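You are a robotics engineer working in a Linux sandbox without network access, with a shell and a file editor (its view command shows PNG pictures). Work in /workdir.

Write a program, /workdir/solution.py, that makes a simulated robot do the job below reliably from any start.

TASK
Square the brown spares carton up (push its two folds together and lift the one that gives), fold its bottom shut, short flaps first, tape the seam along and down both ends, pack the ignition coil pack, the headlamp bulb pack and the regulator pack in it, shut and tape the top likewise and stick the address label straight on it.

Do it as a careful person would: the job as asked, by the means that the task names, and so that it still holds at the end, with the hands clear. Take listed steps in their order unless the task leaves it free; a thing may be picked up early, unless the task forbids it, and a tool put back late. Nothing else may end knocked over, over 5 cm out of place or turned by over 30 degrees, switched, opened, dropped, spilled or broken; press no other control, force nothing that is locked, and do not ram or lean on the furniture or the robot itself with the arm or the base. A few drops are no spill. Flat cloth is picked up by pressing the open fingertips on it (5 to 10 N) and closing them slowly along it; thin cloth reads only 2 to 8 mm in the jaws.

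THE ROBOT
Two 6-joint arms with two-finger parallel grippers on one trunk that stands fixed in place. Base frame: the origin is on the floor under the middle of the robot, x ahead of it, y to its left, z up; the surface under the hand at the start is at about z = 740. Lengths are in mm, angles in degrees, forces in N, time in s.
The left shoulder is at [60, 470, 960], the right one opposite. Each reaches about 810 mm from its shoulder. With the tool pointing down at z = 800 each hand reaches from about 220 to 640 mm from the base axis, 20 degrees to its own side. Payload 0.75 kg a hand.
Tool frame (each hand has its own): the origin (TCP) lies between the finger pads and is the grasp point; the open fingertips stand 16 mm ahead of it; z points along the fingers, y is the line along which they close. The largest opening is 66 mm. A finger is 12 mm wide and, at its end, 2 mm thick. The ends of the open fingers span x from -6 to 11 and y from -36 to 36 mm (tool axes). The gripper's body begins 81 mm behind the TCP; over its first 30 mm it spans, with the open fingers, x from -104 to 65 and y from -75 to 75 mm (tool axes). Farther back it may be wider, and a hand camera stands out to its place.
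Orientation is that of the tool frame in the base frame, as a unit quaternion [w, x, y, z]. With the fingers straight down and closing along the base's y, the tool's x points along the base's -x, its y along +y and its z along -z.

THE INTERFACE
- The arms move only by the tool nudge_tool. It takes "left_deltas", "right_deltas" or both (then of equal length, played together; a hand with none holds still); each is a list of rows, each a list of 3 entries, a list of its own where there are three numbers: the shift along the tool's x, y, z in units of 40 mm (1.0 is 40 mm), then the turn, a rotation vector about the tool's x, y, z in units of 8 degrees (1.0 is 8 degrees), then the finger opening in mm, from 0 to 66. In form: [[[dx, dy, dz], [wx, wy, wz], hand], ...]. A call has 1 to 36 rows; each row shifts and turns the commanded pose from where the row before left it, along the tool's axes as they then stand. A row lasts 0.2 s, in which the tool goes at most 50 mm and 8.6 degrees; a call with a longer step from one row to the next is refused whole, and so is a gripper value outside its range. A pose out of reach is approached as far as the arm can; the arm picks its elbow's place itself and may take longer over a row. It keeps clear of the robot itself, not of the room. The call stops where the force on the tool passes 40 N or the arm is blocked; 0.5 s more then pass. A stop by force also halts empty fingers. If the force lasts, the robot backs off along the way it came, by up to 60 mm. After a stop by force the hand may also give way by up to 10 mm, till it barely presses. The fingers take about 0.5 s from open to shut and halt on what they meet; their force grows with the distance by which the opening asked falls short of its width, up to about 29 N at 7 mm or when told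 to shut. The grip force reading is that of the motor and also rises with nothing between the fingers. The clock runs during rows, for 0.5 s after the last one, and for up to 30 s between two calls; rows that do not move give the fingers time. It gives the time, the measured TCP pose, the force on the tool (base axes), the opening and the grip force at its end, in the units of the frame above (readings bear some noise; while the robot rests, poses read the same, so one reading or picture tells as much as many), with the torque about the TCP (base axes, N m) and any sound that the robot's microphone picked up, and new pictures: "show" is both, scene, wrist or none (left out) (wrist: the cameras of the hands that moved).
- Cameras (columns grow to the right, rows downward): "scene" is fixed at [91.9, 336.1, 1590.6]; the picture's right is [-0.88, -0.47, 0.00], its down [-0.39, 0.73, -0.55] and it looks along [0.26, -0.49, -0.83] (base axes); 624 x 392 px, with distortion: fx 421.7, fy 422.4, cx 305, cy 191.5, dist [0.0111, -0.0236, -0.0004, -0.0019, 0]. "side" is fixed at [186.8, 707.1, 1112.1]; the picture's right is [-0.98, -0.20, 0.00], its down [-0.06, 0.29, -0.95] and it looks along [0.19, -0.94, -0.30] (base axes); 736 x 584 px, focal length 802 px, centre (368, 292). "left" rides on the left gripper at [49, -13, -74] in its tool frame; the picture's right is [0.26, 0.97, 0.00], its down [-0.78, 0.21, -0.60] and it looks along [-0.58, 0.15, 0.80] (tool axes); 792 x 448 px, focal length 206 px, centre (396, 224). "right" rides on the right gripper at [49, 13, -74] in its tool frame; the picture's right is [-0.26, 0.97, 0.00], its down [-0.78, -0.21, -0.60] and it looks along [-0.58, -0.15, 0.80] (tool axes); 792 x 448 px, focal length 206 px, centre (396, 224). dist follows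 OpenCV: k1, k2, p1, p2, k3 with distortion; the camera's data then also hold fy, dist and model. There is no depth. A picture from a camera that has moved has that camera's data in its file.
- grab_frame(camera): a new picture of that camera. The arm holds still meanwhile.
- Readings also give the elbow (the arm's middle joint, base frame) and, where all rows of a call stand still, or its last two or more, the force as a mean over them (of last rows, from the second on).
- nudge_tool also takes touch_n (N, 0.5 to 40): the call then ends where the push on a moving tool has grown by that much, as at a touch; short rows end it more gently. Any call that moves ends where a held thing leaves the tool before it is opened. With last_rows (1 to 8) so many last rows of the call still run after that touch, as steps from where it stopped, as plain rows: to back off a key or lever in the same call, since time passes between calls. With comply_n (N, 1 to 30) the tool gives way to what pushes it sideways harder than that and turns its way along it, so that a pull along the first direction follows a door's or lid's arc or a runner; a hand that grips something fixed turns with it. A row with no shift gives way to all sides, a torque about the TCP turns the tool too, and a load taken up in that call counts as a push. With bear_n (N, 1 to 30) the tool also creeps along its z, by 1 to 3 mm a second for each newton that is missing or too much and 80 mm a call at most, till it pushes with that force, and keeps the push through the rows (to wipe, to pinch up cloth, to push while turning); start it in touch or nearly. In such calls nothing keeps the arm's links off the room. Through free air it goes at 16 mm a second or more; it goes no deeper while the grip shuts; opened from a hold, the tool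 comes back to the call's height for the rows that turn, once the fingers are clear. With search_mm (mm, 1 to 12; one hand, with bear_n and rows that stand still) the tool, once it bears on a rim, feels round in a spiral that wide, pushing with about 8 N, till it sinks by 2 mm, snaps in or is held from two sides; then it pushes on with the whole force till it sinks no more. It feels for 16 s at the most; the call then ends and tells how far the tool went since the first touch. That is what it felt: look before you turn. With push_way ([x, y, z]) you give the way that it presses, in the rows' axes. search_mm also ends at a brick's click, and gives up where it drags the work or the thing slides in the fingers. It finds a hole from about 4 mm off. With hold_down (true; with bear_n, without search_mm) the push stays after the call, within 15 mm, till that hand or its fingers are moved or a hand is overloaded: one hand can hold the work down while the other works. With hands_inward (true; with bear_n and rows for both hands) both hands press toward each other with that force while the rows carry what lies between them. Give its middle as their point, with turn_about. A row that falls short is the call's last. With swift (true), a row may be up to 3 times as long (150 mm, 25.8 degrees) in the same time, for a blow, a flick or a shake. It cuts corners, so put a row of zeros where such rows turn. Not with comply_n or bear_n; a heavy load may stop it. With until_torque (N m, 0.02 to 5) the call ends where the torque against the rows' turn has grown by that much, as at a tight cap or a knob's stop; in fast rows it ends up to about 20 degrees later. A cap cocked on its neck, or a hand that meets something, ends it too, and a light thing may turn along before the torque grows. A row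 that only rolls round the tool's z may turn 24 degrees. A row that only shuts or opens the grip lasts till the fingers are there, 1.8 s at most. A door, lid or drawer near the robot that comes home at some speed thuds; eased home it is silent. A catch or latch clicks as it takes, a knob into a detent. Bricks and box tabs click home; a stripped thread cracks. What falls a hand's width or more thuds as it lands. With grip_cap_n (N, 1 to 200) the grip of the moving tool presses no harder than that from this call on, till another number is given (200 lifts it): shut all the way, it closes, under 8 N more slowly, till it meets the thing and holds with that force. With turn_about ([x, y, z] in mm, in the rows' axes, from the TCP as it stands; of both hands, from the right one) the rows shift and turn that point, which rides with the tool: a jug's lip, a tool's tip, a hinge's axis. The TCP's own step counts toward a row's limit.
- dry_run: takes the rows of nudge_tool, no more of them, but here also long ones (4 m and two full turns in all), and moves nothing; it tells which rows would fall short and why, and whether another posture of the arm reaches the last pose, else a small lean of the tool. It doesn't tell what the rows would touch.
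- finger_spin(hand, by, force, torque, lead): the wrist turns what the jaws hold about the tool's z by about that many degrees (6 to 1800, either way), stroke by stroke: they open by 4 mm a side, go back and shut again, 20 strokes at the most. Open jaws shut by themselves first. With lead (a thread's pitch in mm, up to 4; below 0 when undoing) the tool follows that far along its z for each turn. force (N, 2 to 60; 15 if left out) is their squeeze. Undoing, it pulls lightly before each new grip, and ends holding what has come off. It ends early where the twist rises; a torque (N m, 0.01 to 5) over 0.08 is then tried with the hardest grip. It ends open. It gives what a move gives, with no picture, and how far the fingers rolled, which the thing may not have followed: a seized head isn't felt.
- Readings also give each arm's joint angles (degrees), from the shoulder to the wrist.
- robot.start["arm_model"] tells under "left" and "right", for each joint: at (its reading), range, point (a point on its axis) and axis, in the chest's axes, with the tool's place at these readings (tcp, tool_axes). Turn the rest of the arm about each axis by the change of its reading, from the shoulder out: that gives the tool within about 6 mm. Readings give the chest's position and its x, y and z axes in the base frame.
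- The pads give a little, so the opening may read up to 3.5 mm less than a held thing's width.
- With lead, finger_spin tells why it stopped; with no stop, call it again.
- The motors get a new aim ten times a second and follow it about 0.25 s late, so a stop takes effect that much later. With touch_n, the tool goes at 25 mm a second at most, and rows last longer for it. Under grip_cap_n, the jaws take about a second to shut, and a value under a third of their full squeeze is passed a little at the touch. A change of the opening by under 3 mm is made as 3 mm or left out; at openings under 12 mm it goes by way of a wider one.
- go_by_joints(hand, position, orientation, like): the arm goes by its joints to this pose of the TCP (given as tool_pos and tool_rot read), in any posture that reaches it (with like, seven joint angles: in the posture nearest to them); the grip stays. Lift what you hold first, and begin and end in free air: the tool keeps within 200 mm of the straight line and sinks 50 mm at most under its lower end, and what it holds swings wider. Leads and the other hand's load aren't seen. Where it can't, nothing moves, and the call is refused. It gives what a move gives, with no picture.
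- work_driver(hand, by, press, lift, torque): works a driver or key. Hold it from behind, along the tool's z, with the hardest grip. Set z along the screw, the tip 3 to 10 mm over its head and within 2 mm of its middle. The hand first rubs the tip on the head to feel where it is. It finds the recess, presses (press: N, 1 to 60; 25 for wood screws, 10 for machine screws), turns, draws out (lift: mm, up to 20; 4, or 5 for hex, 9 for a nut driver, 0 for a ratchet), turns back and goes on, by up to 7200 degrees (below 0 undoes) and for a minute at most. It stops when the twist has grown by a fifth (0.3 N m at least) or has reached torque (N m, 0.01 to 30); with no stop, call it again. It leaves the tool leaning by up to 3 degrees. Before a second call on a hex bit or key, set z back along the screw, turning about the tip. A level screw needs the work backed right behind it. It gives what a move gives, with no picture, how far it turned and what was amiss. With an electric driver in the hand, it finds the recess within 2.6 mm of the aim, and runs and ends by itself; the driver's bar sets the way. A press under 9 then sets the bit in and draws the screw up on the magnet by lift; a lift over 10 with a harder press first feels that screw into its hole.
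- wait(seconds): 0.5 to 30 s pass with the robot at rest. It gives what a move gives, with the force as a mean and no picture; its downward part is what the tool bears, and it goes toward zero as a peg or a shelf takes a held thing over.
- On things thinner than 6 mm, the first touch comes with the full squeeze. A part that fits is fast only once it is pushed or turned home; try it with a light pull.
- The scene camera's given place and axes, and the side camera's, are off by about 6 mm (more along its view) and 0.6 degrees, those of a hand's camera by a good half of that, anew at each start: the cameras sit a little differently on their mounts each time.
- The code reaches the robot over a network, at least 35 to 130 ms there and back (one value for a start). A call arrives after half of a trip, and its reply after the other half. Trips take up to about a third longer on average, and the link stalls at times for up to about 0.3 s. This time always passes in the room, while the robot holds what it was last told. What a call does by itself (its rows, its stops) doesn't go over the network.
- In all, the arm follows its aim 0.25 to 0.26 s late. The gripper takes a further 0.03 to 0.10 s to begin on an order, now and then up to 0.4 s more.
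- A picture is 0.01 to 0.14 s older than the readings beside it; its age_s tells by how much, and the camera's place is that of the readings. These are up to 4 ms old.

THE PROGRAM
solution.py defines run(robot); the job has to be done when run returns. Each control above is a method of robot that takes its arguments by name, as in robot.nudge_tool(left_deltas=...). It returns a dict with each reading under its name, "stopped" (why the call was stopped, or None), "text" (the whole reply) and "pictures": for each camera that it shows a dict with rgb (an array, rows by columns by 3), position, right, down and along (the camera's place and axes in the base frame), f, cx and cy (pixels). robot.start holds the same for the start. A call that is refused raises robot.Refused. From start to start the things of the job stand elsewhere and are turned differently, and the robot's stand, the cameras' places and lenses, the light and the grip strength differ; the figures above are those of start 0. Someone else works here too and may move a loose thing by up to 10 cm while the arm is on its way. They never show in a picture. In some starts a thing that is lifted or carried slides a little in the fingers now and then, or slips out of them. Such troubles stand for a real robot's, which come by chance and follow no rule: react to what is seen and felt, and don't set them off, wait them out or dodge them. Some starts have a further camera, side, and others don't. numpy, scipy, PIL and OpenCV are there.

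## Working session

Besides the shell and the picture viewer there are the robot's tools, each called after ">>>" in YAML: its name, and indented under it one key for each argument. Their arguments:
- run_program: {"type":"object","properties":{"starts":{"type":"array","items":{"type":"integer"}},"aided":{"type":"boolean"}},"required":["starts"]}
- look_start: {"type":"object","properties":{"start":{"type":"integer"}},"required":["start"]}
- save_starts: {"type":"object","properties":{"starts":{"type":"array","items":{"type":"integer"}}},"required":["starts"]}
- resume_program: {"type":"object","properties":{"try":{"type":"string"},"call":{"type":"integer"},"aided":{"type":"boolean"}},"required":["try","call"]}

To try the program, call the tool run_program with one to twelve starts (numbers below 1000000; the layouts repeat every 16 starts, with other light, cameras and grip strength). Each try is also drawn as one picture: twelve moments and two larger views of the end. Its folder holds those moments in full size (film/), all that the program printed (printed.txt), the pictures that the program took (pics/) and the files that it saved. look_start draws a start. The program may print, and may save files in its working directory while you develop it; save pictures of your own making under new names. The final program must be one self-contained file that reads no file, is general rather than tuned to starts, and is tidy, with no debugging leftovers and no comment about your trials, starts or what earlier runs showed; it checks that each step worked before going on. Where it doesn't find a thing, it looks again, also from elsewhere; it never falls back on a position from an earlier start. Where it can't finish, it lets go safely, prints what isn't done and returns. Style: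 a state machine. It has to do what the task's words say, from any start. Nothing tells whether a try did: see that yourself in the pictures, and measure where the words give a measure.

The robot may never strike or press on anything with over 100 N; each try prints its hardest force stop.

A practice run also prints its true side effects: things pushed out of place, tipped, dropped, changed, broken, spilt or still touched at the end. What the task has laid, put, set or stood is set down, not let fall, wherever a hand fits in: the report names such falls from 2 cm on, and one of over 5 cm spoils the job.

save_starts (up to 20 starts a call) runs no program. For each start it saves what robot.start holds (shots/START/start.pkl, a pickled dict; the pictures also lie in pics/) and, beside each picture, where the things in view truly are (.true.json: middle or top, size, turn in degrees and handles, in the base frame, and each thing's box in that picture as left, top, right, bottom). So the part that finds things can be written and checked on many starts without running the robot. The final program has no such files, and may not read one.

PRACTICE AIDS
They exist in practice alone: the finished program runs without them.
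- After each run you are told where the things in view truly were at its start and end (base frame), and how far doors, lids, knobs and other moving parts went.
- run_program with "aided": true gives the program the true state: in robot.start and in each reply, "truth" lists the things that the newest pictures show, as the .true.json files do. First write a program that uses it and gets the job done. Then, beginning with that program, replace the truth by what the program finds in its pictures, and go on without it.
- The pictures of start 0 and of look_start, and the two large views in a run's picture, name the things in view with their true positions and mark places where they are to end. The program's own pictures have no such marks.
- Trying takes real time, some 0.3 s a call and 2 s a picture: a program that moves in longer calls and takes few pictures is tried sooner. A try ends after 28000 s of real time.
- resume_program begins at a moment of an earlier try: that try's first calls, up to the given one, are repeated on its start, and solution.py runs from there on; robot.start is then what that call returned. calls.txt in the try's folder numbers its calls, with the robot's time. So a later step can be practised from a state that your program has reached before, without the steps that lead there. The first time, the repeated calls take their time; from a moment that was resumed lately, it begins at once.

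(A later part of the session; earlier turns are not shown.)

View /workdir/v/scenes0.png

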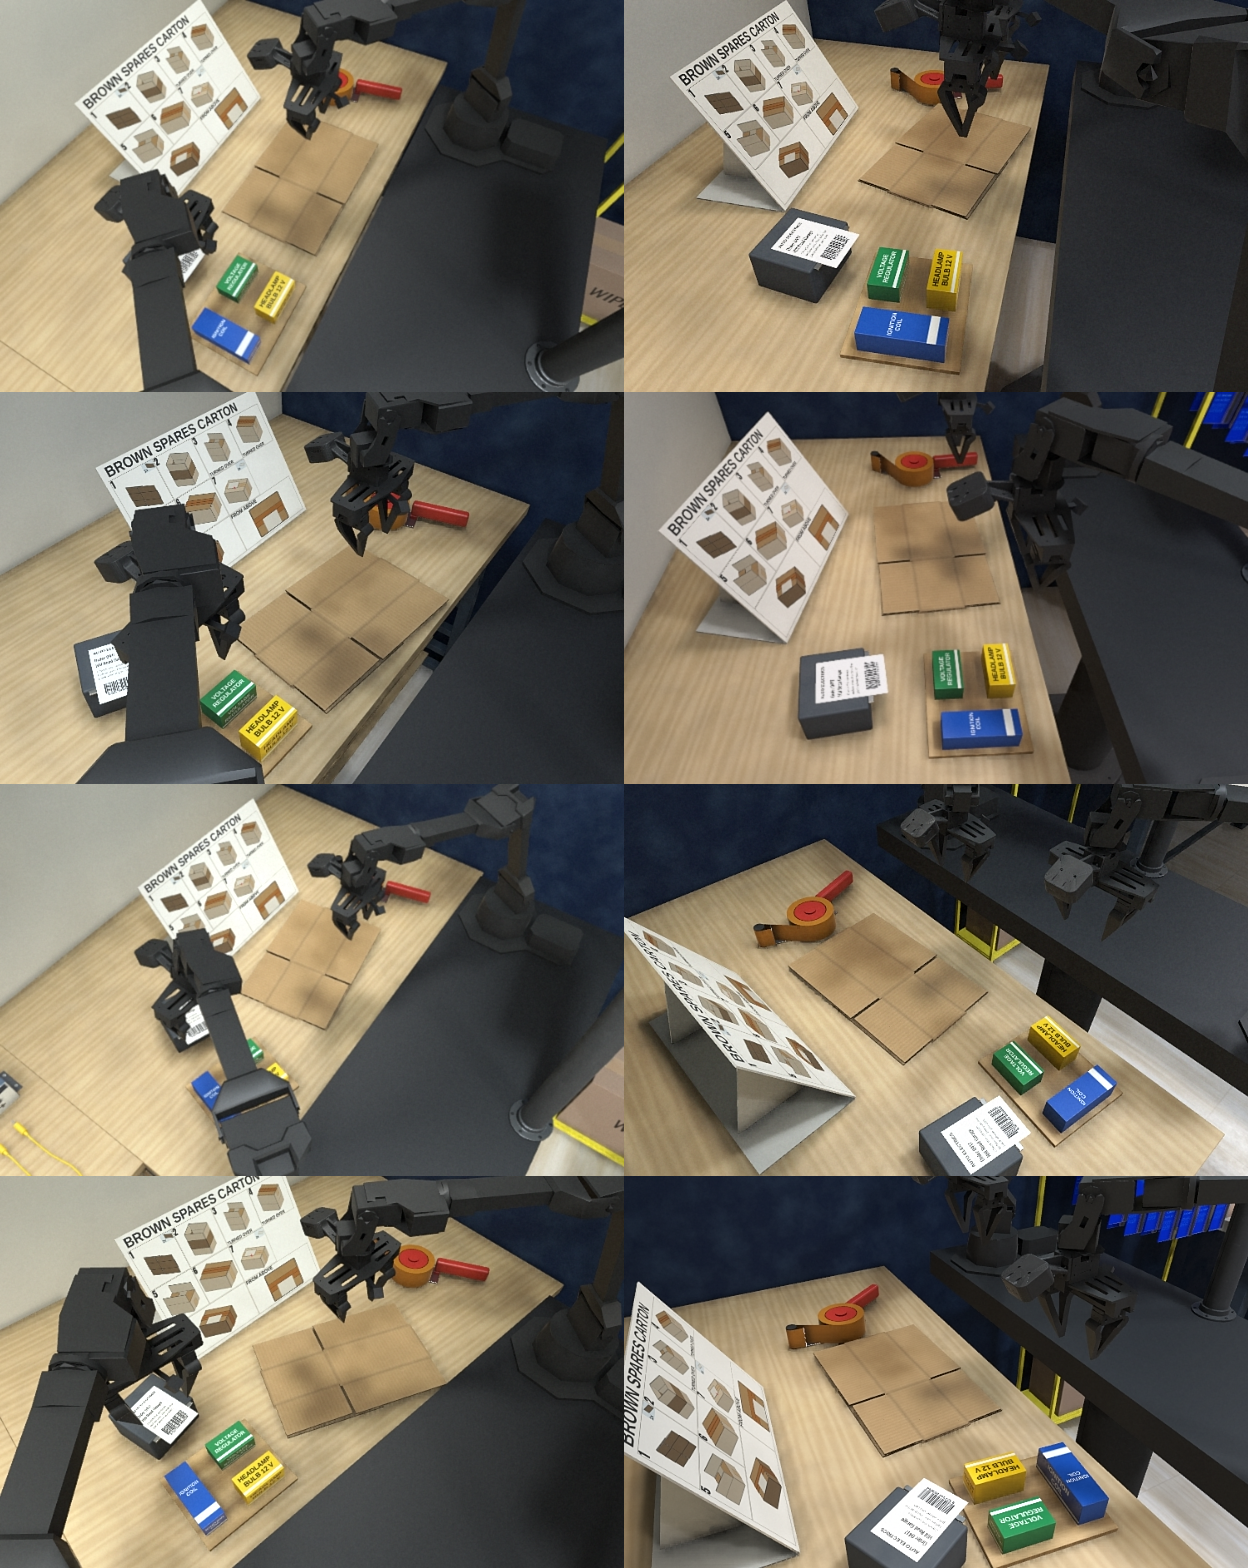

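View /workdir/v/scenes1.png

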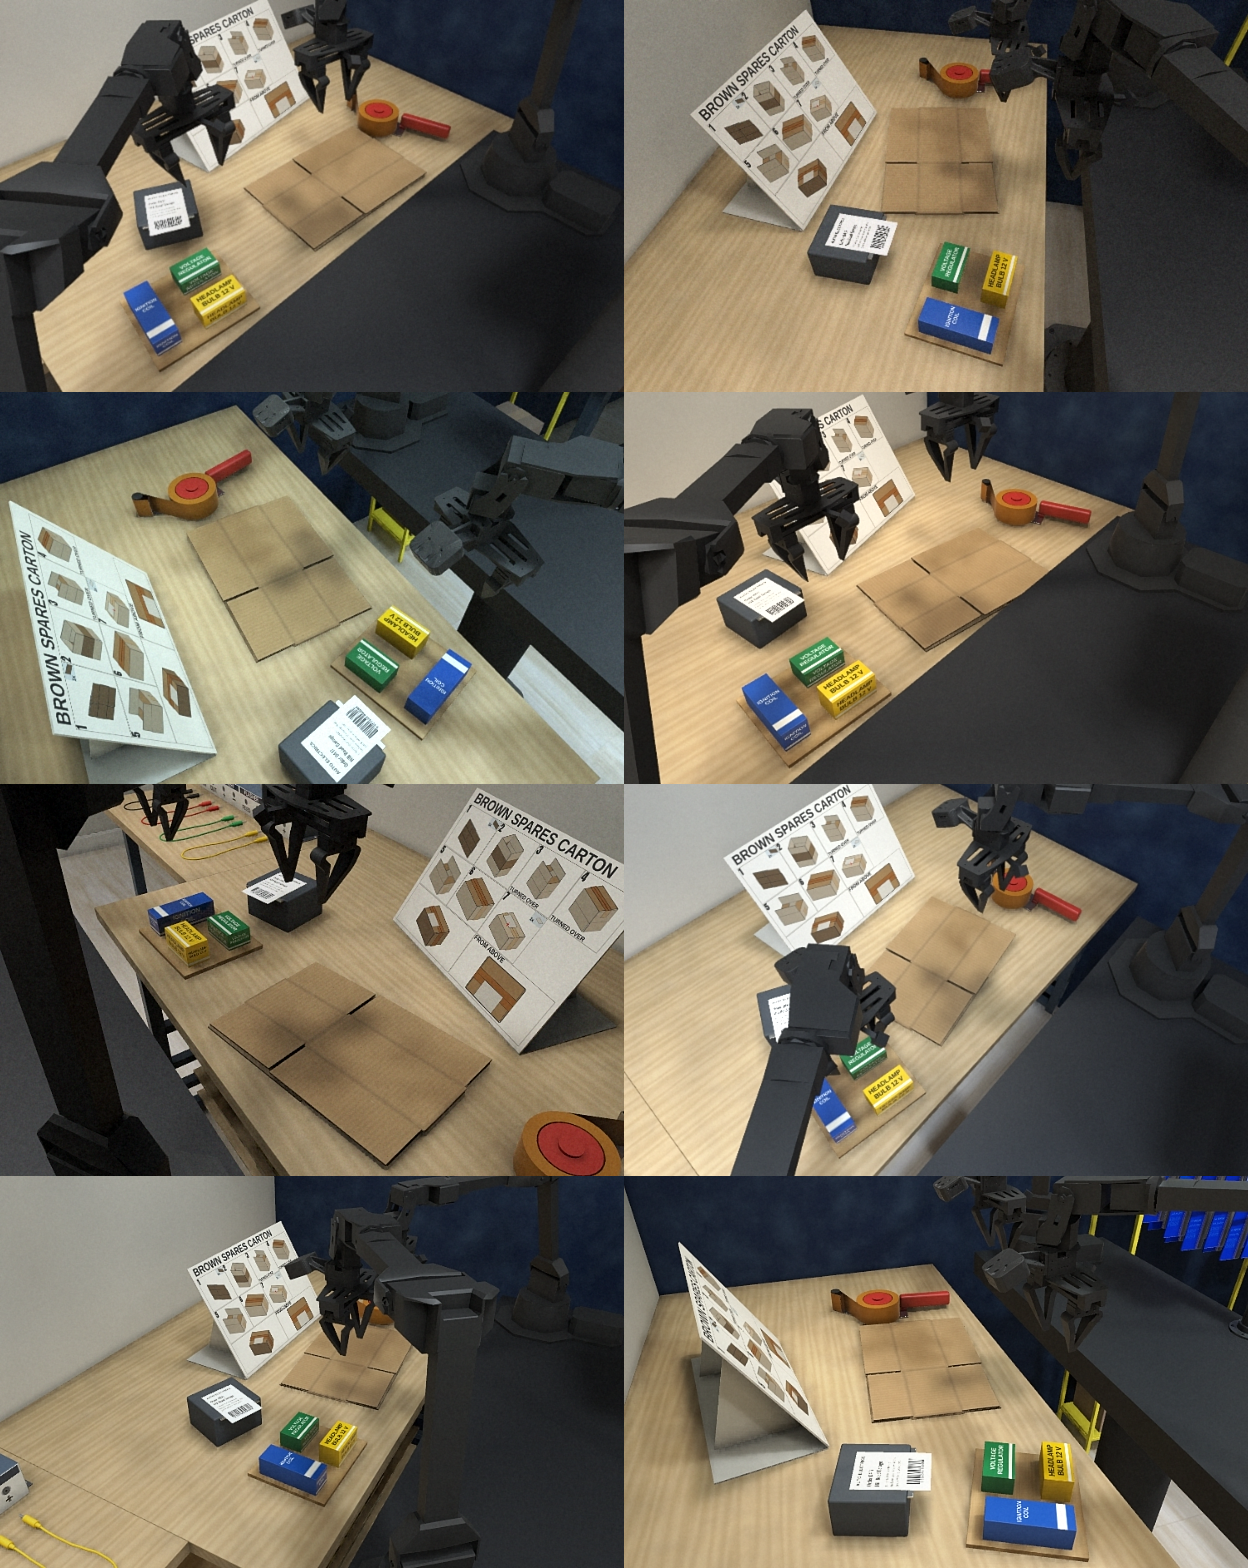

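```bash
cd /workdir; python3 -c "
import cv2,numpy as np,json
for s in range(16):
  print(s,open(f'shots/{s}/pics/000_side.json').read()[:140])
ims=[cv2.imread(f'shots/{s}/pics/000_side.png') for s in range(16)]
rows=[np.hstack([cv2.resize(i,(368,292),interpolation=cv2.INTER_AREA) for i in ims[r*4:r*4+4]]) for r in range(4)]
cv2.imwrite(f'v/sides.png',np.vstack(rows))
import glob
seen={}
for s in range(16):
  for f in sorted(glob.glob(f'shots/{s}/pics/*.true.json')):
    for t in json.load(open(f))['things']: seen.setdefault(t['name'],(s,t))
for n,t in seen.items():
  if 'gun' in n or 'right' in n or 'tape' in n: print(t)
print(list(seen))
"
```

```text
0 {"position": [186.8, 707.1, 1112.1], "right": [-0.9799, -0.1995, 0.0], "down": [-0.0597, 0.2934, -0.9541], "along": [0.1903, -0.935, -0.2994
1 {"position": [195.6, 1504.7, 1261.5], "right": [-0.9902, -0.1399, 0.0], "down": [-0.0333, 0.2354, -0.9713], "along": [0.1359, -0.9618, -0.23
2 {"position": [566.5, 773.8, 1108.2], "right": [-0.9838, 0.1792, 0.0], "down": [0.0471, 0.2587, -0.9648], "along": [-0.1728, -0.9492, -0.263]
3 {"position": [109.8, 1029.9, 1237.8], "right": [-0.9624, -0.2717, 0.0], "down": [-0.0942, 0.3338, -0.9379], "along": [0.2548, -0.9026, -0.34
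4 {"position": [180.3, 794.0, 1227.5], "right": [-0.9715, -0.2369, 0.0], "down": [-0.1051, 0.431, -0.8962], "along": [0.2123, -0.8707, -0.4437
5 {"position": [-375.9, 1220.6, 1538.8], "right": [-0.8435, -0.5371, 0.0], "down": [-0.234, 0.3675, -0.9001], "along": [0.4835, -0.7592, -0.43
6 {"position": [806.6, 620.1, 1143.9], "right": [-0.8372, 0.5468, 0.0], "down": [0.1704, 0.2609, -0.9502], "along": [-0.5196, -0.7955, -0.3116
7 {"position": [39.8, 980.4, 1287.8], "right": [-0.9238, -0.383, 0.0], "down": [-0.1497, 0.361, -0.9205], "along": [0.3525, -0.8503, -0.3908],
8 {"position": [213.1, 1125.6, 1140.0], "right": [-0.9936, -0.1129, 0.0], "down": [-0.0239, 0.2103, -0.9774], "along": [0.1104, -0.9711, -0.21
9 {"position": [2.2, 1307.4, 1531.5], "right": [-0.9451, -0.3267, 0.0], "down": [-0.1379, 0.3989, -0.9066], "along": [0.2962, -0.8568, -0.4221
10 {"position": [197.4, 911.5, 1337.9], "right": [-0.966, -0.2584, 0.0], "down": [-0.1043, 0.3898, -0.915], "along": [0.2364, -0.8839, -0.4035]
11 {"position": [690.0, 685.5, 1226.3], "right": [-0.9396, 0.3423, 0.0], "down": [0.1348, 0.3701, -0.9192], "along": [-0.3146, -0.8636, -0.3939
12 {"position": [440.6, 650.4, 1176.7], "right": [-1.0, 0.0014, 0.0], "down": [0.0005, 0.4007, -0.9162], "along": [-0.0012, -0.9162, -0.4007], 
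13 {"position": [568.7, 707.4, 1040.3], "right": [-0.9908, 0.1356, 0.0], "down": [0.0257, 0.1877, -0.9819], "along": [-0.1331, -0.9728, -0.1895
14 {"position": [908.6, 583.0, 1164.0], "right": [-0.7937, 0.6083, 0.0], "down": [0.1994, 0.2602, -0.9447], "along": [-0.5747, -0.7498, -0.3279
15 {"position": [-117.1, 533.3, 1266.8], "right": [-0.7905, -0.6125, 0.0], "down": [-0.2842, 0.3668, -0.8859], "along": [0.5425, -0.7003, -0.46
(9, {'name': 'red tape gun', 'centre': [460.0, -533.0, 769.0], 'size': [307.0, 125.0, 58.0], 'yaw': 7.0, 'tilt': 0, 'foot_top_z': [740.0, 798.0], 'handles': [[370.0, -561.0, 769.0]], 'box': [0, 116, 100, 198]})
(12, {'name': 'brown spares carton right bottom flap', 'centre': [376.0, -414.0, 744.0], 'handles': [[342.0, -396.0, 744.0]], 'moves': 'turns', 'axis': [-0.18, 0.98, -0.03], 'pivot': [413.0, -407.0, 744.0], 'now': -0.0, 'shut_open': [90.0, 0.0]})
(12, {'name': 'brown spares carton right wall', 'centre': [459.0, -399.0, 744.0], 'moves': 'turns', 'axis': [-0.98, -0.18, 0.0], 'pivot': [446.0, -325.0, 743.0], 'now': 2.0, 'shut_open': [90.0, 0.0]})
['brown spares carton', 'ignition coil pack', 'brown spares carton inside', 'headlamp bulb pack', 'regulator pack', 'address label', 'small goods board', 'label feeder', 'brown spares carton left bottom flap', 'brown spares carton front bottom flap', 'brown spares carton left wall', 'brown spares carton left top flap', 'brown spares carton back bottom flap', 'brown spares carton back wall', 'brown spares carton front top flap', 'brown spares carton back top flap', 'red tape gun', 'brown spares carton right bottom flap', 'brown spares carton right wall']
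```

View /workdir/v/sides.png

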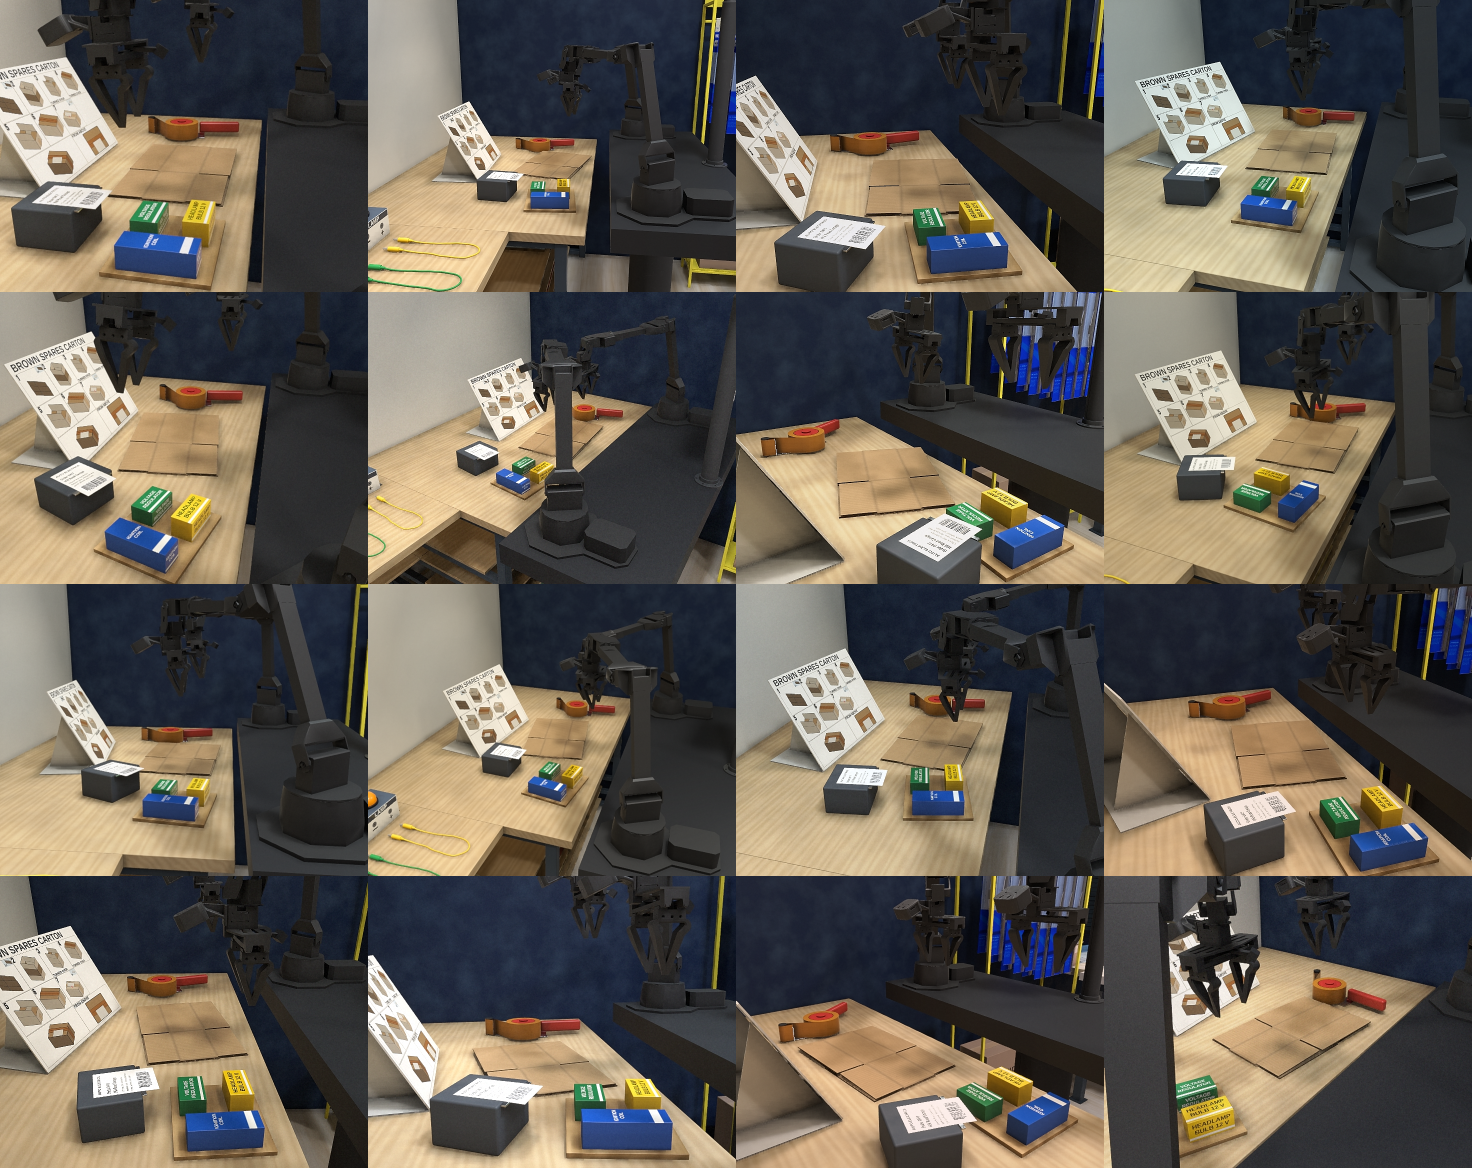

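```bash
cd /workdir; mkdir -p src exp; cat > src/base0.py <<'E'
import numpy as np, cv2, time, os
from scipy.spatial.transform import Rotation as Rot
np.set_printoptions(precision=1, suppress=True, linewidth=160)
def q2R(q): return Rot.from_quat([q[1],q[2],q[3],q[0]]).as_matrix()
def R2q(R):
    q=Rot.from_matrix(R).as_quat(); return [q[3],q[0],q[1],q[2]]
def unit(v): v=np.asarray(v,float); return v/np.linalg.norm(v)
def frame(z,x):
    z=unit(z); x=np.asarray(x,float); x=unit(x-z*(x@z)); return np.column_stack([x,np.cross(z,x),z])
def rv(v): return Rot.from_rotvec(np.radians(v)).as_matrix()
class H:
    def __init__(s,robot):
        s.r=robot; s.last=robot.start
    def pose(s,h): return np.array(s.last[h+'_tool_pos']),q2R(s.last[h+'_tool_rot'])
    def rows(s,p0,R0,p1,R1,g,step=30,ang=7):
        w=Rot.from_matrix(R0.T@R1).as_rotvec(degrees=True)
        n=max(1,int(np.ceil(max(np.linalg.norm(p1-p0)/step,np.linalg.norm(w)/ang))))
        out=[];R=R0
        for i in range(n):
            out.append([list(R.T@(p1-p0)/n/40),list(w/n/8),g]); R=R@rv(w/n)
        return out
    def go(s,h,p,R,g=66,**k):
        p0,R0=s.pose(h)
        rows=s.rows(p0,R0,np.array(p,float),R,g)
        s.last=s.r.nudge_tool(**{h+'_deltas':rows},**k)
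        p1,R1=s.pose(h)
        print(h,'t',s.last['t'],'err',p1-p,Rot.from_matrix(R1@R.T).as_rotvec(degrees=True),s.last['stopped'],s.last[h+'_force'],s.last[h+'_joint angles'])
        return s.last
E
cat > exp/e1.py <<'E'
def run(robot):
    print(os.getcwd(), os.listdir('.'), os.path.exists('/workdir/src/base0.py'))
    print([a for a in dir(robot) if not a.startswith('_')])
    h=H(robot)
    # camera side (tool x) toward base -x ; camera looks toward +x
    R=frame([0.3,0,-1],[-1,0,0])
    r=h.go('right',[480,-150,930],R,show='wrist'); print(r['text'])
    for i in range(3):
        r=robot.nudge_tool(right_deltas=[[[0,0,0],[0,0,0],66]]); print(r['t'],r['right_tool_pos'],r['right_tool_rot'],r['right_force'])
    h.last=r
    R=frame([0.1,0,-1],[-1,0,0])
    r=h.go('right',[560,-150,900],R,show='both')
    print(r['text'])
    R=frame([0,0,-1],[-1,0,0])
    h.go('right',[400,-400,930],R,show='wrist')
    R=frame([-0.5,0,-1],[-1,0,0])
    h.go('right',[370,-560,900],R,show='wrist')
    h.go('right',[440,-540,850],R,show='wrist')
    h.go('right',[300,-560,850],R,show='wrist')
    print(robot.dry_run(right_deltas=[[[0,10,0],[0,0,0],66]]))
E
cat src/base0.py exp/e1.py > solution.py
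```

```text
(no output)
```

>>> run_program:
  starts: [0]
  aided: true

```text
start 0: the program ran to its end; ended at 13 s after 10 calls; force stops 0; side effects: none; picture: runs/002_start0/film.png
truly, at the start (base frame, mm): brown spares carton middle [387.0, -150.0, 742.0], turned -90.0 degrees; ignition coil pack middle [332.0, 198.0, 770.0], turned -90.0 degrees; brown spares carton inside top [342.0, -150.0, 818.0], turned -90.0 degrees; headlamp bulb pack middle [287.0, 90.0, 771.0], turned -90.0 degrees; regulator pack middle [377.0, 90.0, 767.0], turned -90.0 degrees; address label middle [506.0, 120.0, 815.0], turned -90.0 degrees; small goods board middle [332.0, 130.0, 744.0], turned -90.0 degrees; label feeder middle [532.0, 120.0, 777.0], turned -90.0 degrees; brown spares carton left bottom flap middle [302.0, -115.0, 748.0], turned to 0.0 degrees (shut 90.0, open 0.0); brown spares carton front bottom flap middle [298.0, -150.0, 742.0], turned to 0.0 degrees (shut 90.0, open 0.0); brown spares carton left wall middle [387.0, -115.0, 748.0], turned to 2.0 degrees (shut 90.0, open 0.0); brown spares carton left top flap middle [472.0, -115.0, 748.0], turned to 0.0 degrees (shut 90.0, open 0.0); brown spares carton back bottom flap middle [298.0, -300.0, 751.0], turned to 0.0 degrees (shut 90.0, open 0.0); brown spares carton back wall middle [387.0, -300.0, 751.0], turned to 178.0 degrees (shut 90.0, open 0.0); brown spares carton front top flap middle [476.0, -150.0, 742.0], turned to 0.0 degrees (shut 90.0, open 0.0); brown spares carton back top flap middle [476.0, -300.0, 751.0], turned to 0.0 degrees (shut 90.0, open 0.0)
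truly, at the end (base frame, mm): brown spares carton middle [387.0, -150.0, 742.0], turned -90.0 degrees; ignition coil pack middle [332.0, 198.0, 770.0], turned -90.0 degrees; brown spares carton inside top [342.0, -150.0, 818.0], turned -90.0 degrees; headlamp bulb pack middle [287.0, 90.0, 771.0], turned -90.0 degrees; regulator pack middle [377.0, 90.0, 767.0], turned -90.0 degrees; address label middle [506.0, 120.0, 815.0], turned -90.0 degrees; red tape gun middle [417.0, -550.0, 769.0], turned 10.0 degrees; small goods board middle [332.0, 130.0, 744.0], turned -90.0 degrees; brown spares carton right bottom flap middle [302.0, -335.0, 744.0], turned to -0.0 degrees (shut 90.0, open 0.0); brown spares carton right wall middle [387.0, -335.0, 744.0], turned to 2.0 degrees (shut 90.0, open 0.0); label feeder middle [532.0, 120.0, 777.0], turned -90.0 degrees; brown spares carton back bottom flap middle [298.0, -300.0, 751.0], turned to 0.0 degrees (shut 90.0, open 0.0); brown spares carton back wall middle [387.0, -300.0, 751.0], turned to 178.0 degrees (shut 90.0, open 0.0); brown spares carton back top flap middle [476.0, -300.0, 751.0], turned to 0.0 degrees (shut 90.0, open 0.0); brown spares carton left wall middle [387.0, -115.0, 748.0], turned to 2.0 degrees (shut 90.0, open 0.0); brown spares carton left bottom flap middle [302.0, -115.0, 748.0], turned to 0.0 degrees (shut 90.0, open 0.0)
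truly, parts that move: brown spares carton left bottom flap turns from 90 (shut) to 0 (open) degrees: 0 at the start, 0 to 0 on the way, 0 at the end; brown spares carton front bottom flap turns from 90 (shut) to 0 (open) degrees: 0 at the start, 0 to 0 on the way, 0 at the end; brown spares carton left wall turns from 90 (shut) to 0 (open) degrees: 2 at the start, 2 to 2 on the way, 2 at the end; brown spares carton left top flap turns from 90 (shut) to 0 (open) degrees: 0 at the start, 0 to 0 on the way, 0 at the end; brown spares carton back bottom flap turns from 90 (shut) to 0 (open) degrees: 0 at the start, 0 to 0 on the way, 0 at the end; brown spares carton back wall turns from 90 (shut) to 0 (open) degrees: 178 at the start, 178 to 178 on the way, 178 at the end; brown spares carton front top flap turns from 90 (shut) to 0 (open) degrees: 0 at the start, 0 to 0 on the way, 0 at the end; brown spares carton back top flap turns from 90 (shut) to 0 (open) degrees: 0 at the start, 0 to 0 on the way, 0 at the end
150.0, 818.0], 'size': [208.0, 138.0], 'yaw': -90.0}, {'name': 'headlamp bulb pack', 'centre': [287.0, 90.0, 771.0], 'size': [85.0, 45.0, 45.0], 'yaw': -90.0, 'tilt': 0, 'foot_top_z': [749.0, 794.0]}, {'name': 'regulator pack', 'centre': [377.0, 90.0, 767.0], 'size': [80.0, 50.0, 36.0], 'yaw': -90.0, 'tilt': 0, 'foot_top_z': [749.0, 785.0]}, {'name': 'address label', 'centre': [506.0, 120.0, 815.0], 'size': [76.0, 114.0, 0.0], 'yaw': -90.0, 'tilt': 0, 'foot_top_z': [814.0, 816.0]}, {'name': 'red tape gun', 'centre': [417.0, -550.0, 769.0], 'size': [307.0, 125.0, 58.0], 'yaw': 10.0, 'tilt': 0, 'foot_top_z': [740.0, 798.0], 'handles': [[328.0, -583.0, 769.0]]}, {'name': 'small goods board', 'centre': [332.0, 130.0, 744.0], 'size': [200.0, 170.0, 9.0], 'yaw':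 -90.0, 'tilt': 0, 'foot_top_z': [740.0, 749.0]}, {'name': 'brown spares carton right bottom flap', 'centre': [302.0, -335.0, 744.0], 'handles': [[272.0, -311.0, 744.0]], 'moves': 'turns', 'axis': [0.0, 1.0, -0.03], 'pivot': [340.0, -335.0, 744.0], 'now': -0.0, 'shut_open': [90.0, 0.0]}, {'name': 'brown spares carton right wall', 'centre': [387.0, -335.0, 744.0], 'moves': 'turns', 'axis': [-1.0, 0.0, 0.0], 'pivot': [387.0, -260.0, 743.0], 'now': 2.0, 'shut_open': [90.0, 0.0]}, {'name': 'label feeder', 'centre': [532.0, 120.0, 777.0], 'size': [120.0, 118.0, 75.0], 'yaw': -90.0, 'tilt': 0, 'foot_top_z': [740.0, 815.0]}, {'name': 'brown spares carton back bottom flap', 'centre': [298.0, -300.0, 751.0], 'handles': [[268.0, -336.0, 751.0]], 'moves': 'turns', 'axis': [0.0, -1.0, 0.0], 'pivot': [336.0, -300.0, 751.0], 'now': 0.0, 'shut_open': [90.0, 0.0]}, {'name': 'brown spares carton back wall', 'centre': [387.0, -300.0, 751.0], 'moves': 'turns', 'axis': [-1.0, 0.0, 0.0], 'pivot': [387.0, -410.0, 749.0], 'now': 178.0, 'shut_open': [90.0, 0.0]}, {'name': 'brown spares carton back top flap', 'centre': [476.0, -300.0, 751.0], 'handles': [[506.0, -300.0, 751.0]], 'moves': 'turns', 'axis': [0.0, 1.0, 0.0], 'pivot': [438.0, -300.0, 751.0], 'now': 0.0, 'shut_open': [90.0, 0.0]}, {'name': 'brown spares carton left wall', 'centre': [387.0, -115.0, 748.0], 'moves': 'turns', 'axis': [-1.0, 0.0, 0.0], 'pivot': [387.0, -190.0, 749.0], 'now': 2.0, 'shut_open': [90.0, 0.0]}, {'name': 'brown spares carton left bottom flap', 'centre': [302.0, -115.0, 748.0], 'handles': [[272.0, -139.0, 749.0]], 'moves': 'turns', 'axis': [0.0, -1.0, 0.03], 'pivot': [340.0, -115.0, 748.0], 'now': 0.0, 'shut_open': [90.0, 0.0]}], 'pictures': {}}
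```

```bash
cd /workdir; ls -R runs/002_start0 | head -50; cut -c1-400 runs/002_start0/printed.txt | grep -v truth | head -80; cat runs/002_start0/calls.txt | cut -c1-200
```

```text
runs/002_start0:
calls.txt
film
film.png
pics
printed.txt
solution.py

runs/002_start0/film:
00_0s.png
01_0s.png
02_6s.png
03_6s.png
04_6s.png
05_6s.png
06_11s.png
07_11s.png
08_11s.png
09_11s.png
10_13s.png
11_13s.png

runs/002_start0/pics:
000_left.json
000_left.png
000_right.json
000_right.png
000_scene.json
000_scene.png
000_side.json
000_side.png
001_right.json
001_right.png
005_right.json
005_right.png
005_scene.json
005_scene.png
006_right.json
006_right.png
007_right.json
007_right.png
008_right.json
008_right.png
010_right.json
010_right.png
/workdir/runs/002_start0 ['.link', 'solution.py', 'printed.txt', 'pics'] True
['Refused', 'start']
right t 2.0 err [-6.4  0.1  1.2] [0.3 0.5 0. ] None [-9.6, -8.0, -1.1] [41.7, 27.1, 0.0, 77.8, -11.8, 63.2, 46.0]
t: 2.0
left_tool_pos: [382.1, 169.6, 983.7]
left_tool_rot: [-0.007, 0.001, 1.0, 0.006]
left_force: [2.4, -3.1, 2.0]
left_wrist_torque: [0.06, 0.1, 0.0]
left_finger_gap: 66.0
left_grasp_force: 0.2
left_joint angles: [43.0, 17.6, 0.0, 80.9, 0.0, 82.5, 42.8]
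left_elbow: [167.8, 369.2, 1227.9]
right_tool_pos: [473.6, -149.9, 931.2]
right_tool_rot: [0.141, 0.0, 0.99, 0.003]
right_force: [-9.6, -8.0, -1.1]
right_wrist_torque: [0.0, 0.14, -0.04]
right_finger_gap: 66.0
right_grasp_force: 0.0
right_joint angles: [41.7, 27.1, 0.0, 77.8, -11.8, 63.2, 46.0]
right_elbow: [202.1, -344.1, 1200.1]
right joints allow a turn about the tool's z of: [130.0, -220.0]
chest position: [0.2, 0.0, 960.0]
chest axes: [[1.0, 0.0, 0.0], [0.0, 1.0, 0.0], [0.0, 0.0, 1.0]]
2.8 [475.1, -148.9, 930.8] [0.143, 0.001, 0.99, 0.002] [-11.1, -8.3, -0.4]
3.5 [475.3, -148.8, 930.9] [0.143, 0.001, 0.99, 0.002] [-9.8, -7.5, -0.4]
4.3 [475.4, -148.8, 930.9] [0.143, 0.001, 0.99, 0.002] [-9.8, -7.6, -0.9]
right t 5.6 err [ 3.8 -0.7 -0.8] [-0.1 -0.1 -0.1] None [-15.9, -11.0, -2.2] [33.5, 55.2, 0.0, 31.8, -3.2, 88.3, 33.5]
t: 5.6
left_tool_pos: [382.0, 169.7, 983.5]
left_tool_rot: [-0.007, 0.001, 1.0, 0.006]
left_force: [2.7, -2.1, 1.7]
left_wrist_torque: [0.06, 0.06, 0.02]
left_finger_gap: 66.0
left_grasp_force: 0.0
left_joint angles: [43.0, 17.6, 0.0, 81.0, 0.0, 82.5, 42.8]
left_elbow: [167.8, 369.2, 1227.9]
right_tool_pos: [563.8, -150.7, 899.2]
right_tool_rot: [0.051, 0.001, 0.999, -0.001]
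right_force: [-15.9, -11.0, -2.2]
right_wrist_torque: [-0.01, -0.05, -0.11]
right_finger_gap: 66.0
right_grasp_force: 0.0
right_joint angles: [33.5, 55.2, 0.0, 31.8, -3.2, 88.3, 33.5]
right_elbow: [294.0, -315.1, 1082.2]
right joints allow a turn about the tool's z of: [140.0, -200.0]
chest position: [0.2, 0.0, 960.0]
chest axes: [[1.0, 0.0, 0.0], [0.0, 1.0, 0.0], [0.0, 0.0, 1.0]]
right t 8.2 err [ 4.2  3.9 -3.1] [0.5 0.2 0.2] None [9.5, 2.9, -0.7] [11.8, 4.2, 0.0, 111.1, 0.6, 64.9, 11.4]
right t 10.0 err [-5.1  1.2  1. ] [ 0.5 -0.7 -0.5] None [-7.5, 3.1, 0.4] [-13.0, 16.6, 0.0, 103.4, -5.1, 85.5, -11.3]
right t 11.3 err [-2.  -5.3  2. ] [0.3 0.3 0.2] None [-11.6, 0.7, 1.0] [-9.2, 33.0, 0.0, 86.7, -4.0, 86.8, -8.3]
right t 12.9 err [ 5.7  3.2 -5. ] [0.1 0.4 0.1] None [7.6, -0.8, -4.0] [-14.5, 15.0, 0.0, 119.8, -6.8, 71.7, -10.9]
1 2.0 s nudge_tool
2 2.8 s nudge_tool
3 3.5 s nudge_tool
4 4.3 s nudge_tool
5 5.6 s nudge_tool
6 8.2 s nudge_tool
7 10.0 s nudge_tool
8 11.3 s nudge_tool
9 12.9 s nudge_tool
10 13.0 s dry_run
```

```bash
cd /workdir; cat > up.py <<'E'
import sys,cv2,numpy as np
# usage: up.py src x0 y0 x1 y1 scale [rot] -> v/u.png
a=sys.argv; im=cv2.imread(a[1]); x0,y0,x1,y1=map(int,a[2:6]); s=float(a[6])
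im=cv2.resize(im[y0:y1,x0:x1],None,fx=s,fy=s,interpolation=cv2.INTER_CUBIC)
if len(a)>7 and a[7]=='r': im=im[::-1,::-1]
cv2.imwrite(a[8] if len(a)>8 else 'v/u.png',im)
E
cat > mont.py <<'E'
import sys,cv2,numpy as np
# usage: mont.py out ncol scale files...
out,nc,s=sys.argv[1],int(sys.argv[2]),float(sys.argv[3]); fs=sys.argv[4:]
ims=[]
for f in fs:
    i=cv2.imread(f)
    if i is None: continue
    i=cv2.resize(i,None,fx=s,fy=s,interpolation=cv2.INTER_AREA if s<1 else cv2.INTER_CUBIC)
    cv2.putText(i,f.split('/')[-1][:-4],(3,14),0,0.5,(0,255,255),1); ims.append(i)
h=max(i.shape[0] for i in ims); w=max(i.shape[1] for i in ims)
nr=(len(ims)+nc-1)//nc; M=np.zeros((nr*h,nc*w,3),np.uint8)
for k,i in enumerate(ims): M[k//nc*h:k//nc*h+i.shape[0],k%nc*w:k%nc*w+i.shape[1]]=i
cv2.imwrite(out,M)
E
P=runs/002_start0/pics; python3 mont.py v/m.png 2 1 $P/001_right.png $P/005_right.png $P/006_right.png $P/007_right.png $P/008_right.png $P/010_right.png; tail -1 runs/002_start0/printed.txt | cut -c1-600
```

```text
{'stopped': None, 'text': 'every row is in reach', 'every row is in reach': '', 'truth': [{'name': 'brown spares carton', 'centre': [387.0, -150.0, 742.0], 'size': [220.0, 101.0, 4.0], 'yaw': -90.0, 'tilt': 0, 'foot_top_z': [740.0, 743.0]}, {'name': 'ignition coil pack', 'centre': [332.0, 198.0, 770.0], 'size': [45.0, 125.0, 42.0], 'yaw': -90.0, 'tilt': 0, 'foot_top_z': [749.0, 791.0]}, {'name': 'brown spares carton inside', 'top': [342.0, -150.0, 818.0], 'size': [208.0, 138.0], 'yaw': -90.0}, {'name': 'headlamp bulb pack', 'centre': [287.0, 90.0, 771.0], 'size': [85.0, 45.0, 45.0], 'yaw': -90
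```

View /workdir/v/m.png

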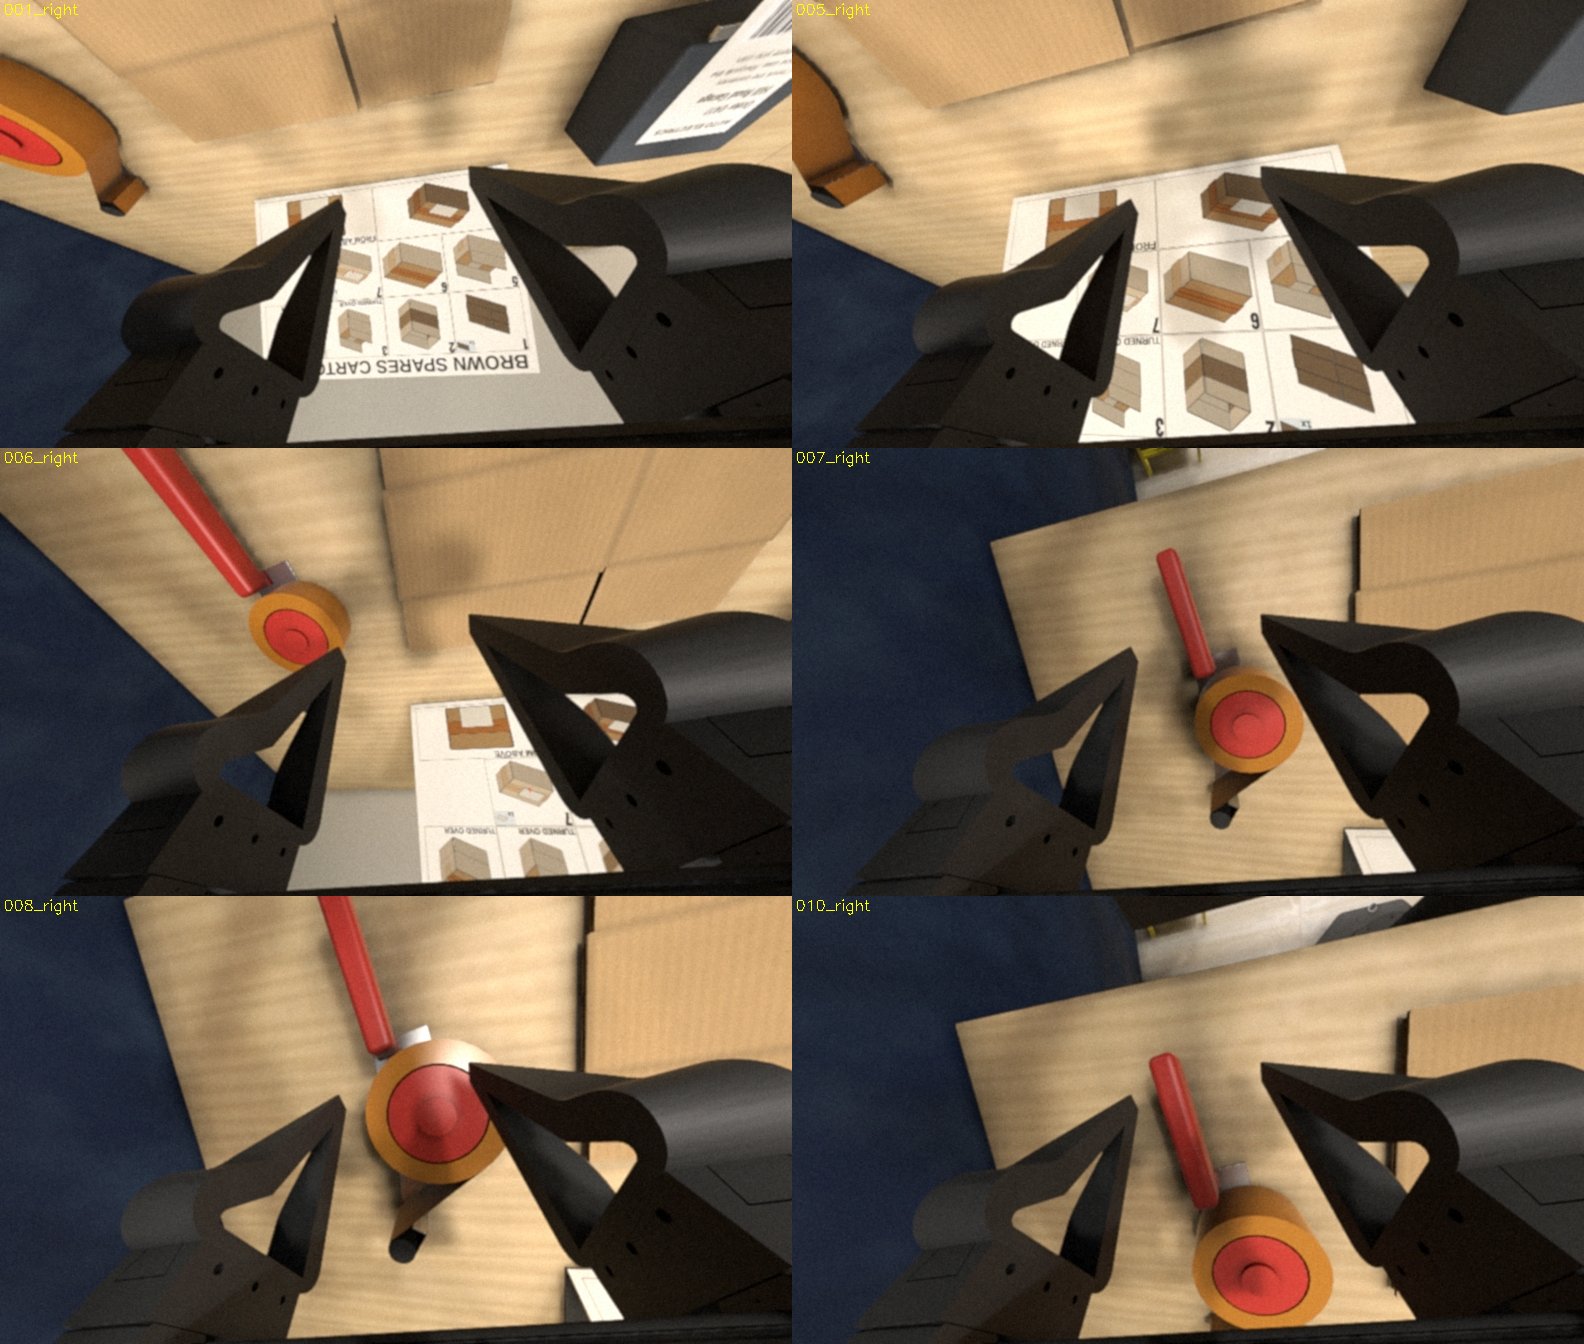

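```bash
cd /workdir; cat >> src/base0.py <<'E'
CAMP={'left':np.array([49,-13,-74.]),'right':np.array([49,13,-74.])}
CAMA={'left':np.array([[0.26,0.97,0],[-0.78,0.21,-0.6],[-0.58,0.15,0.8]]).T,'right':np.array([[-0.26,0.97,0],[-0.78,-0.21,-0.6],[-0.58,-0.15,0.8]]).T}
def look(h,campos,target,imgdown,up=25):
    # tool pose so that target is 'up' degrees above the picture's centre
    z=unit(np.array(target,float)-campos); d=np.array(imgdown,float); d=unit(d-z*(d@z)); x=np.cross(d,z)
    a=np.radians(up); z2=z*np.cos(a)+d*np.sin(a); d2=np.cross(z2,x)
    U,_,V=np.linalg.svd(CAMA[h]); R=np.column_stack([x,d2,z2])@(U@V).T
    return np.array(campos,float)-R@CAMP[h],R
E
cat > exp/e1.py <<'E'
def run(robot):
    h=H(robot)
    for y in (-70,-150,-230):
        p,R=look('right',[570,y,960],[720,y,880],[1,0,1],up=25); print(p,R[:,2])
        h.go('right',p,R,show='wrist')
    for y in (-230,-70):
        p,R=look('right',[560,y,900],[680,y,800],[1,0,1],up=25); print(p,R[:,2])
        h.go('right',p,R,show='wrist')
    h.go('right',[400,-400,950],frame([0,0,-1],[-1,0,0]))
    p,R=look('right',[540,-550,925],[540,-550,770],[1,0,0],up=20); print(p,R[:,2])
    h.go('right',p,R,show='wrist')
    p,R=look('right',[420,-550,925],[420,-550,770],[1,0,0],up=20); print(p,R[:,2])
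    h.go('right',p,R,show='wrist')
    h.go('right',[400,-500,950],frame([0,0,-1],[0,1,0]))
    p,R=look('right',[520,-420,850],[520,-550,770],[0,-1,0],up=10); print(p,R[:,2])
    h.go('right',p+[0,0,60],R)
    h.go('right',p,R,show='wrist')
    p,R=look('right',[400,-420,850],[400,-550,770],[0,-1,0],up=10); print(p,R[:,2])
    h.go('right',p,R,show='wrist')
    h.go('right',[400,-500,950],frame([0,0,-1],[-1,0,0]))
    h.go('right',[400,-500,950],frame([0,0,-1],[0,-1,0]))
    p,R=look('right',[520,-680,850],[520,-550,770],[0,1,0],up=10); print(p,R[:,2])
    h.go('right',p+[0,0,60],R)
    h.go('right',p,R,show='wrist')
    p,R=look('right',[400,-680,850],[400,-550,770],[0,1,0],up=10); print(p,R[:,2])
    h.go('right',p,R,show='wrist')
E
cat src/base0.py exp/e1.py > solution.py
```

```text
(no output)
```

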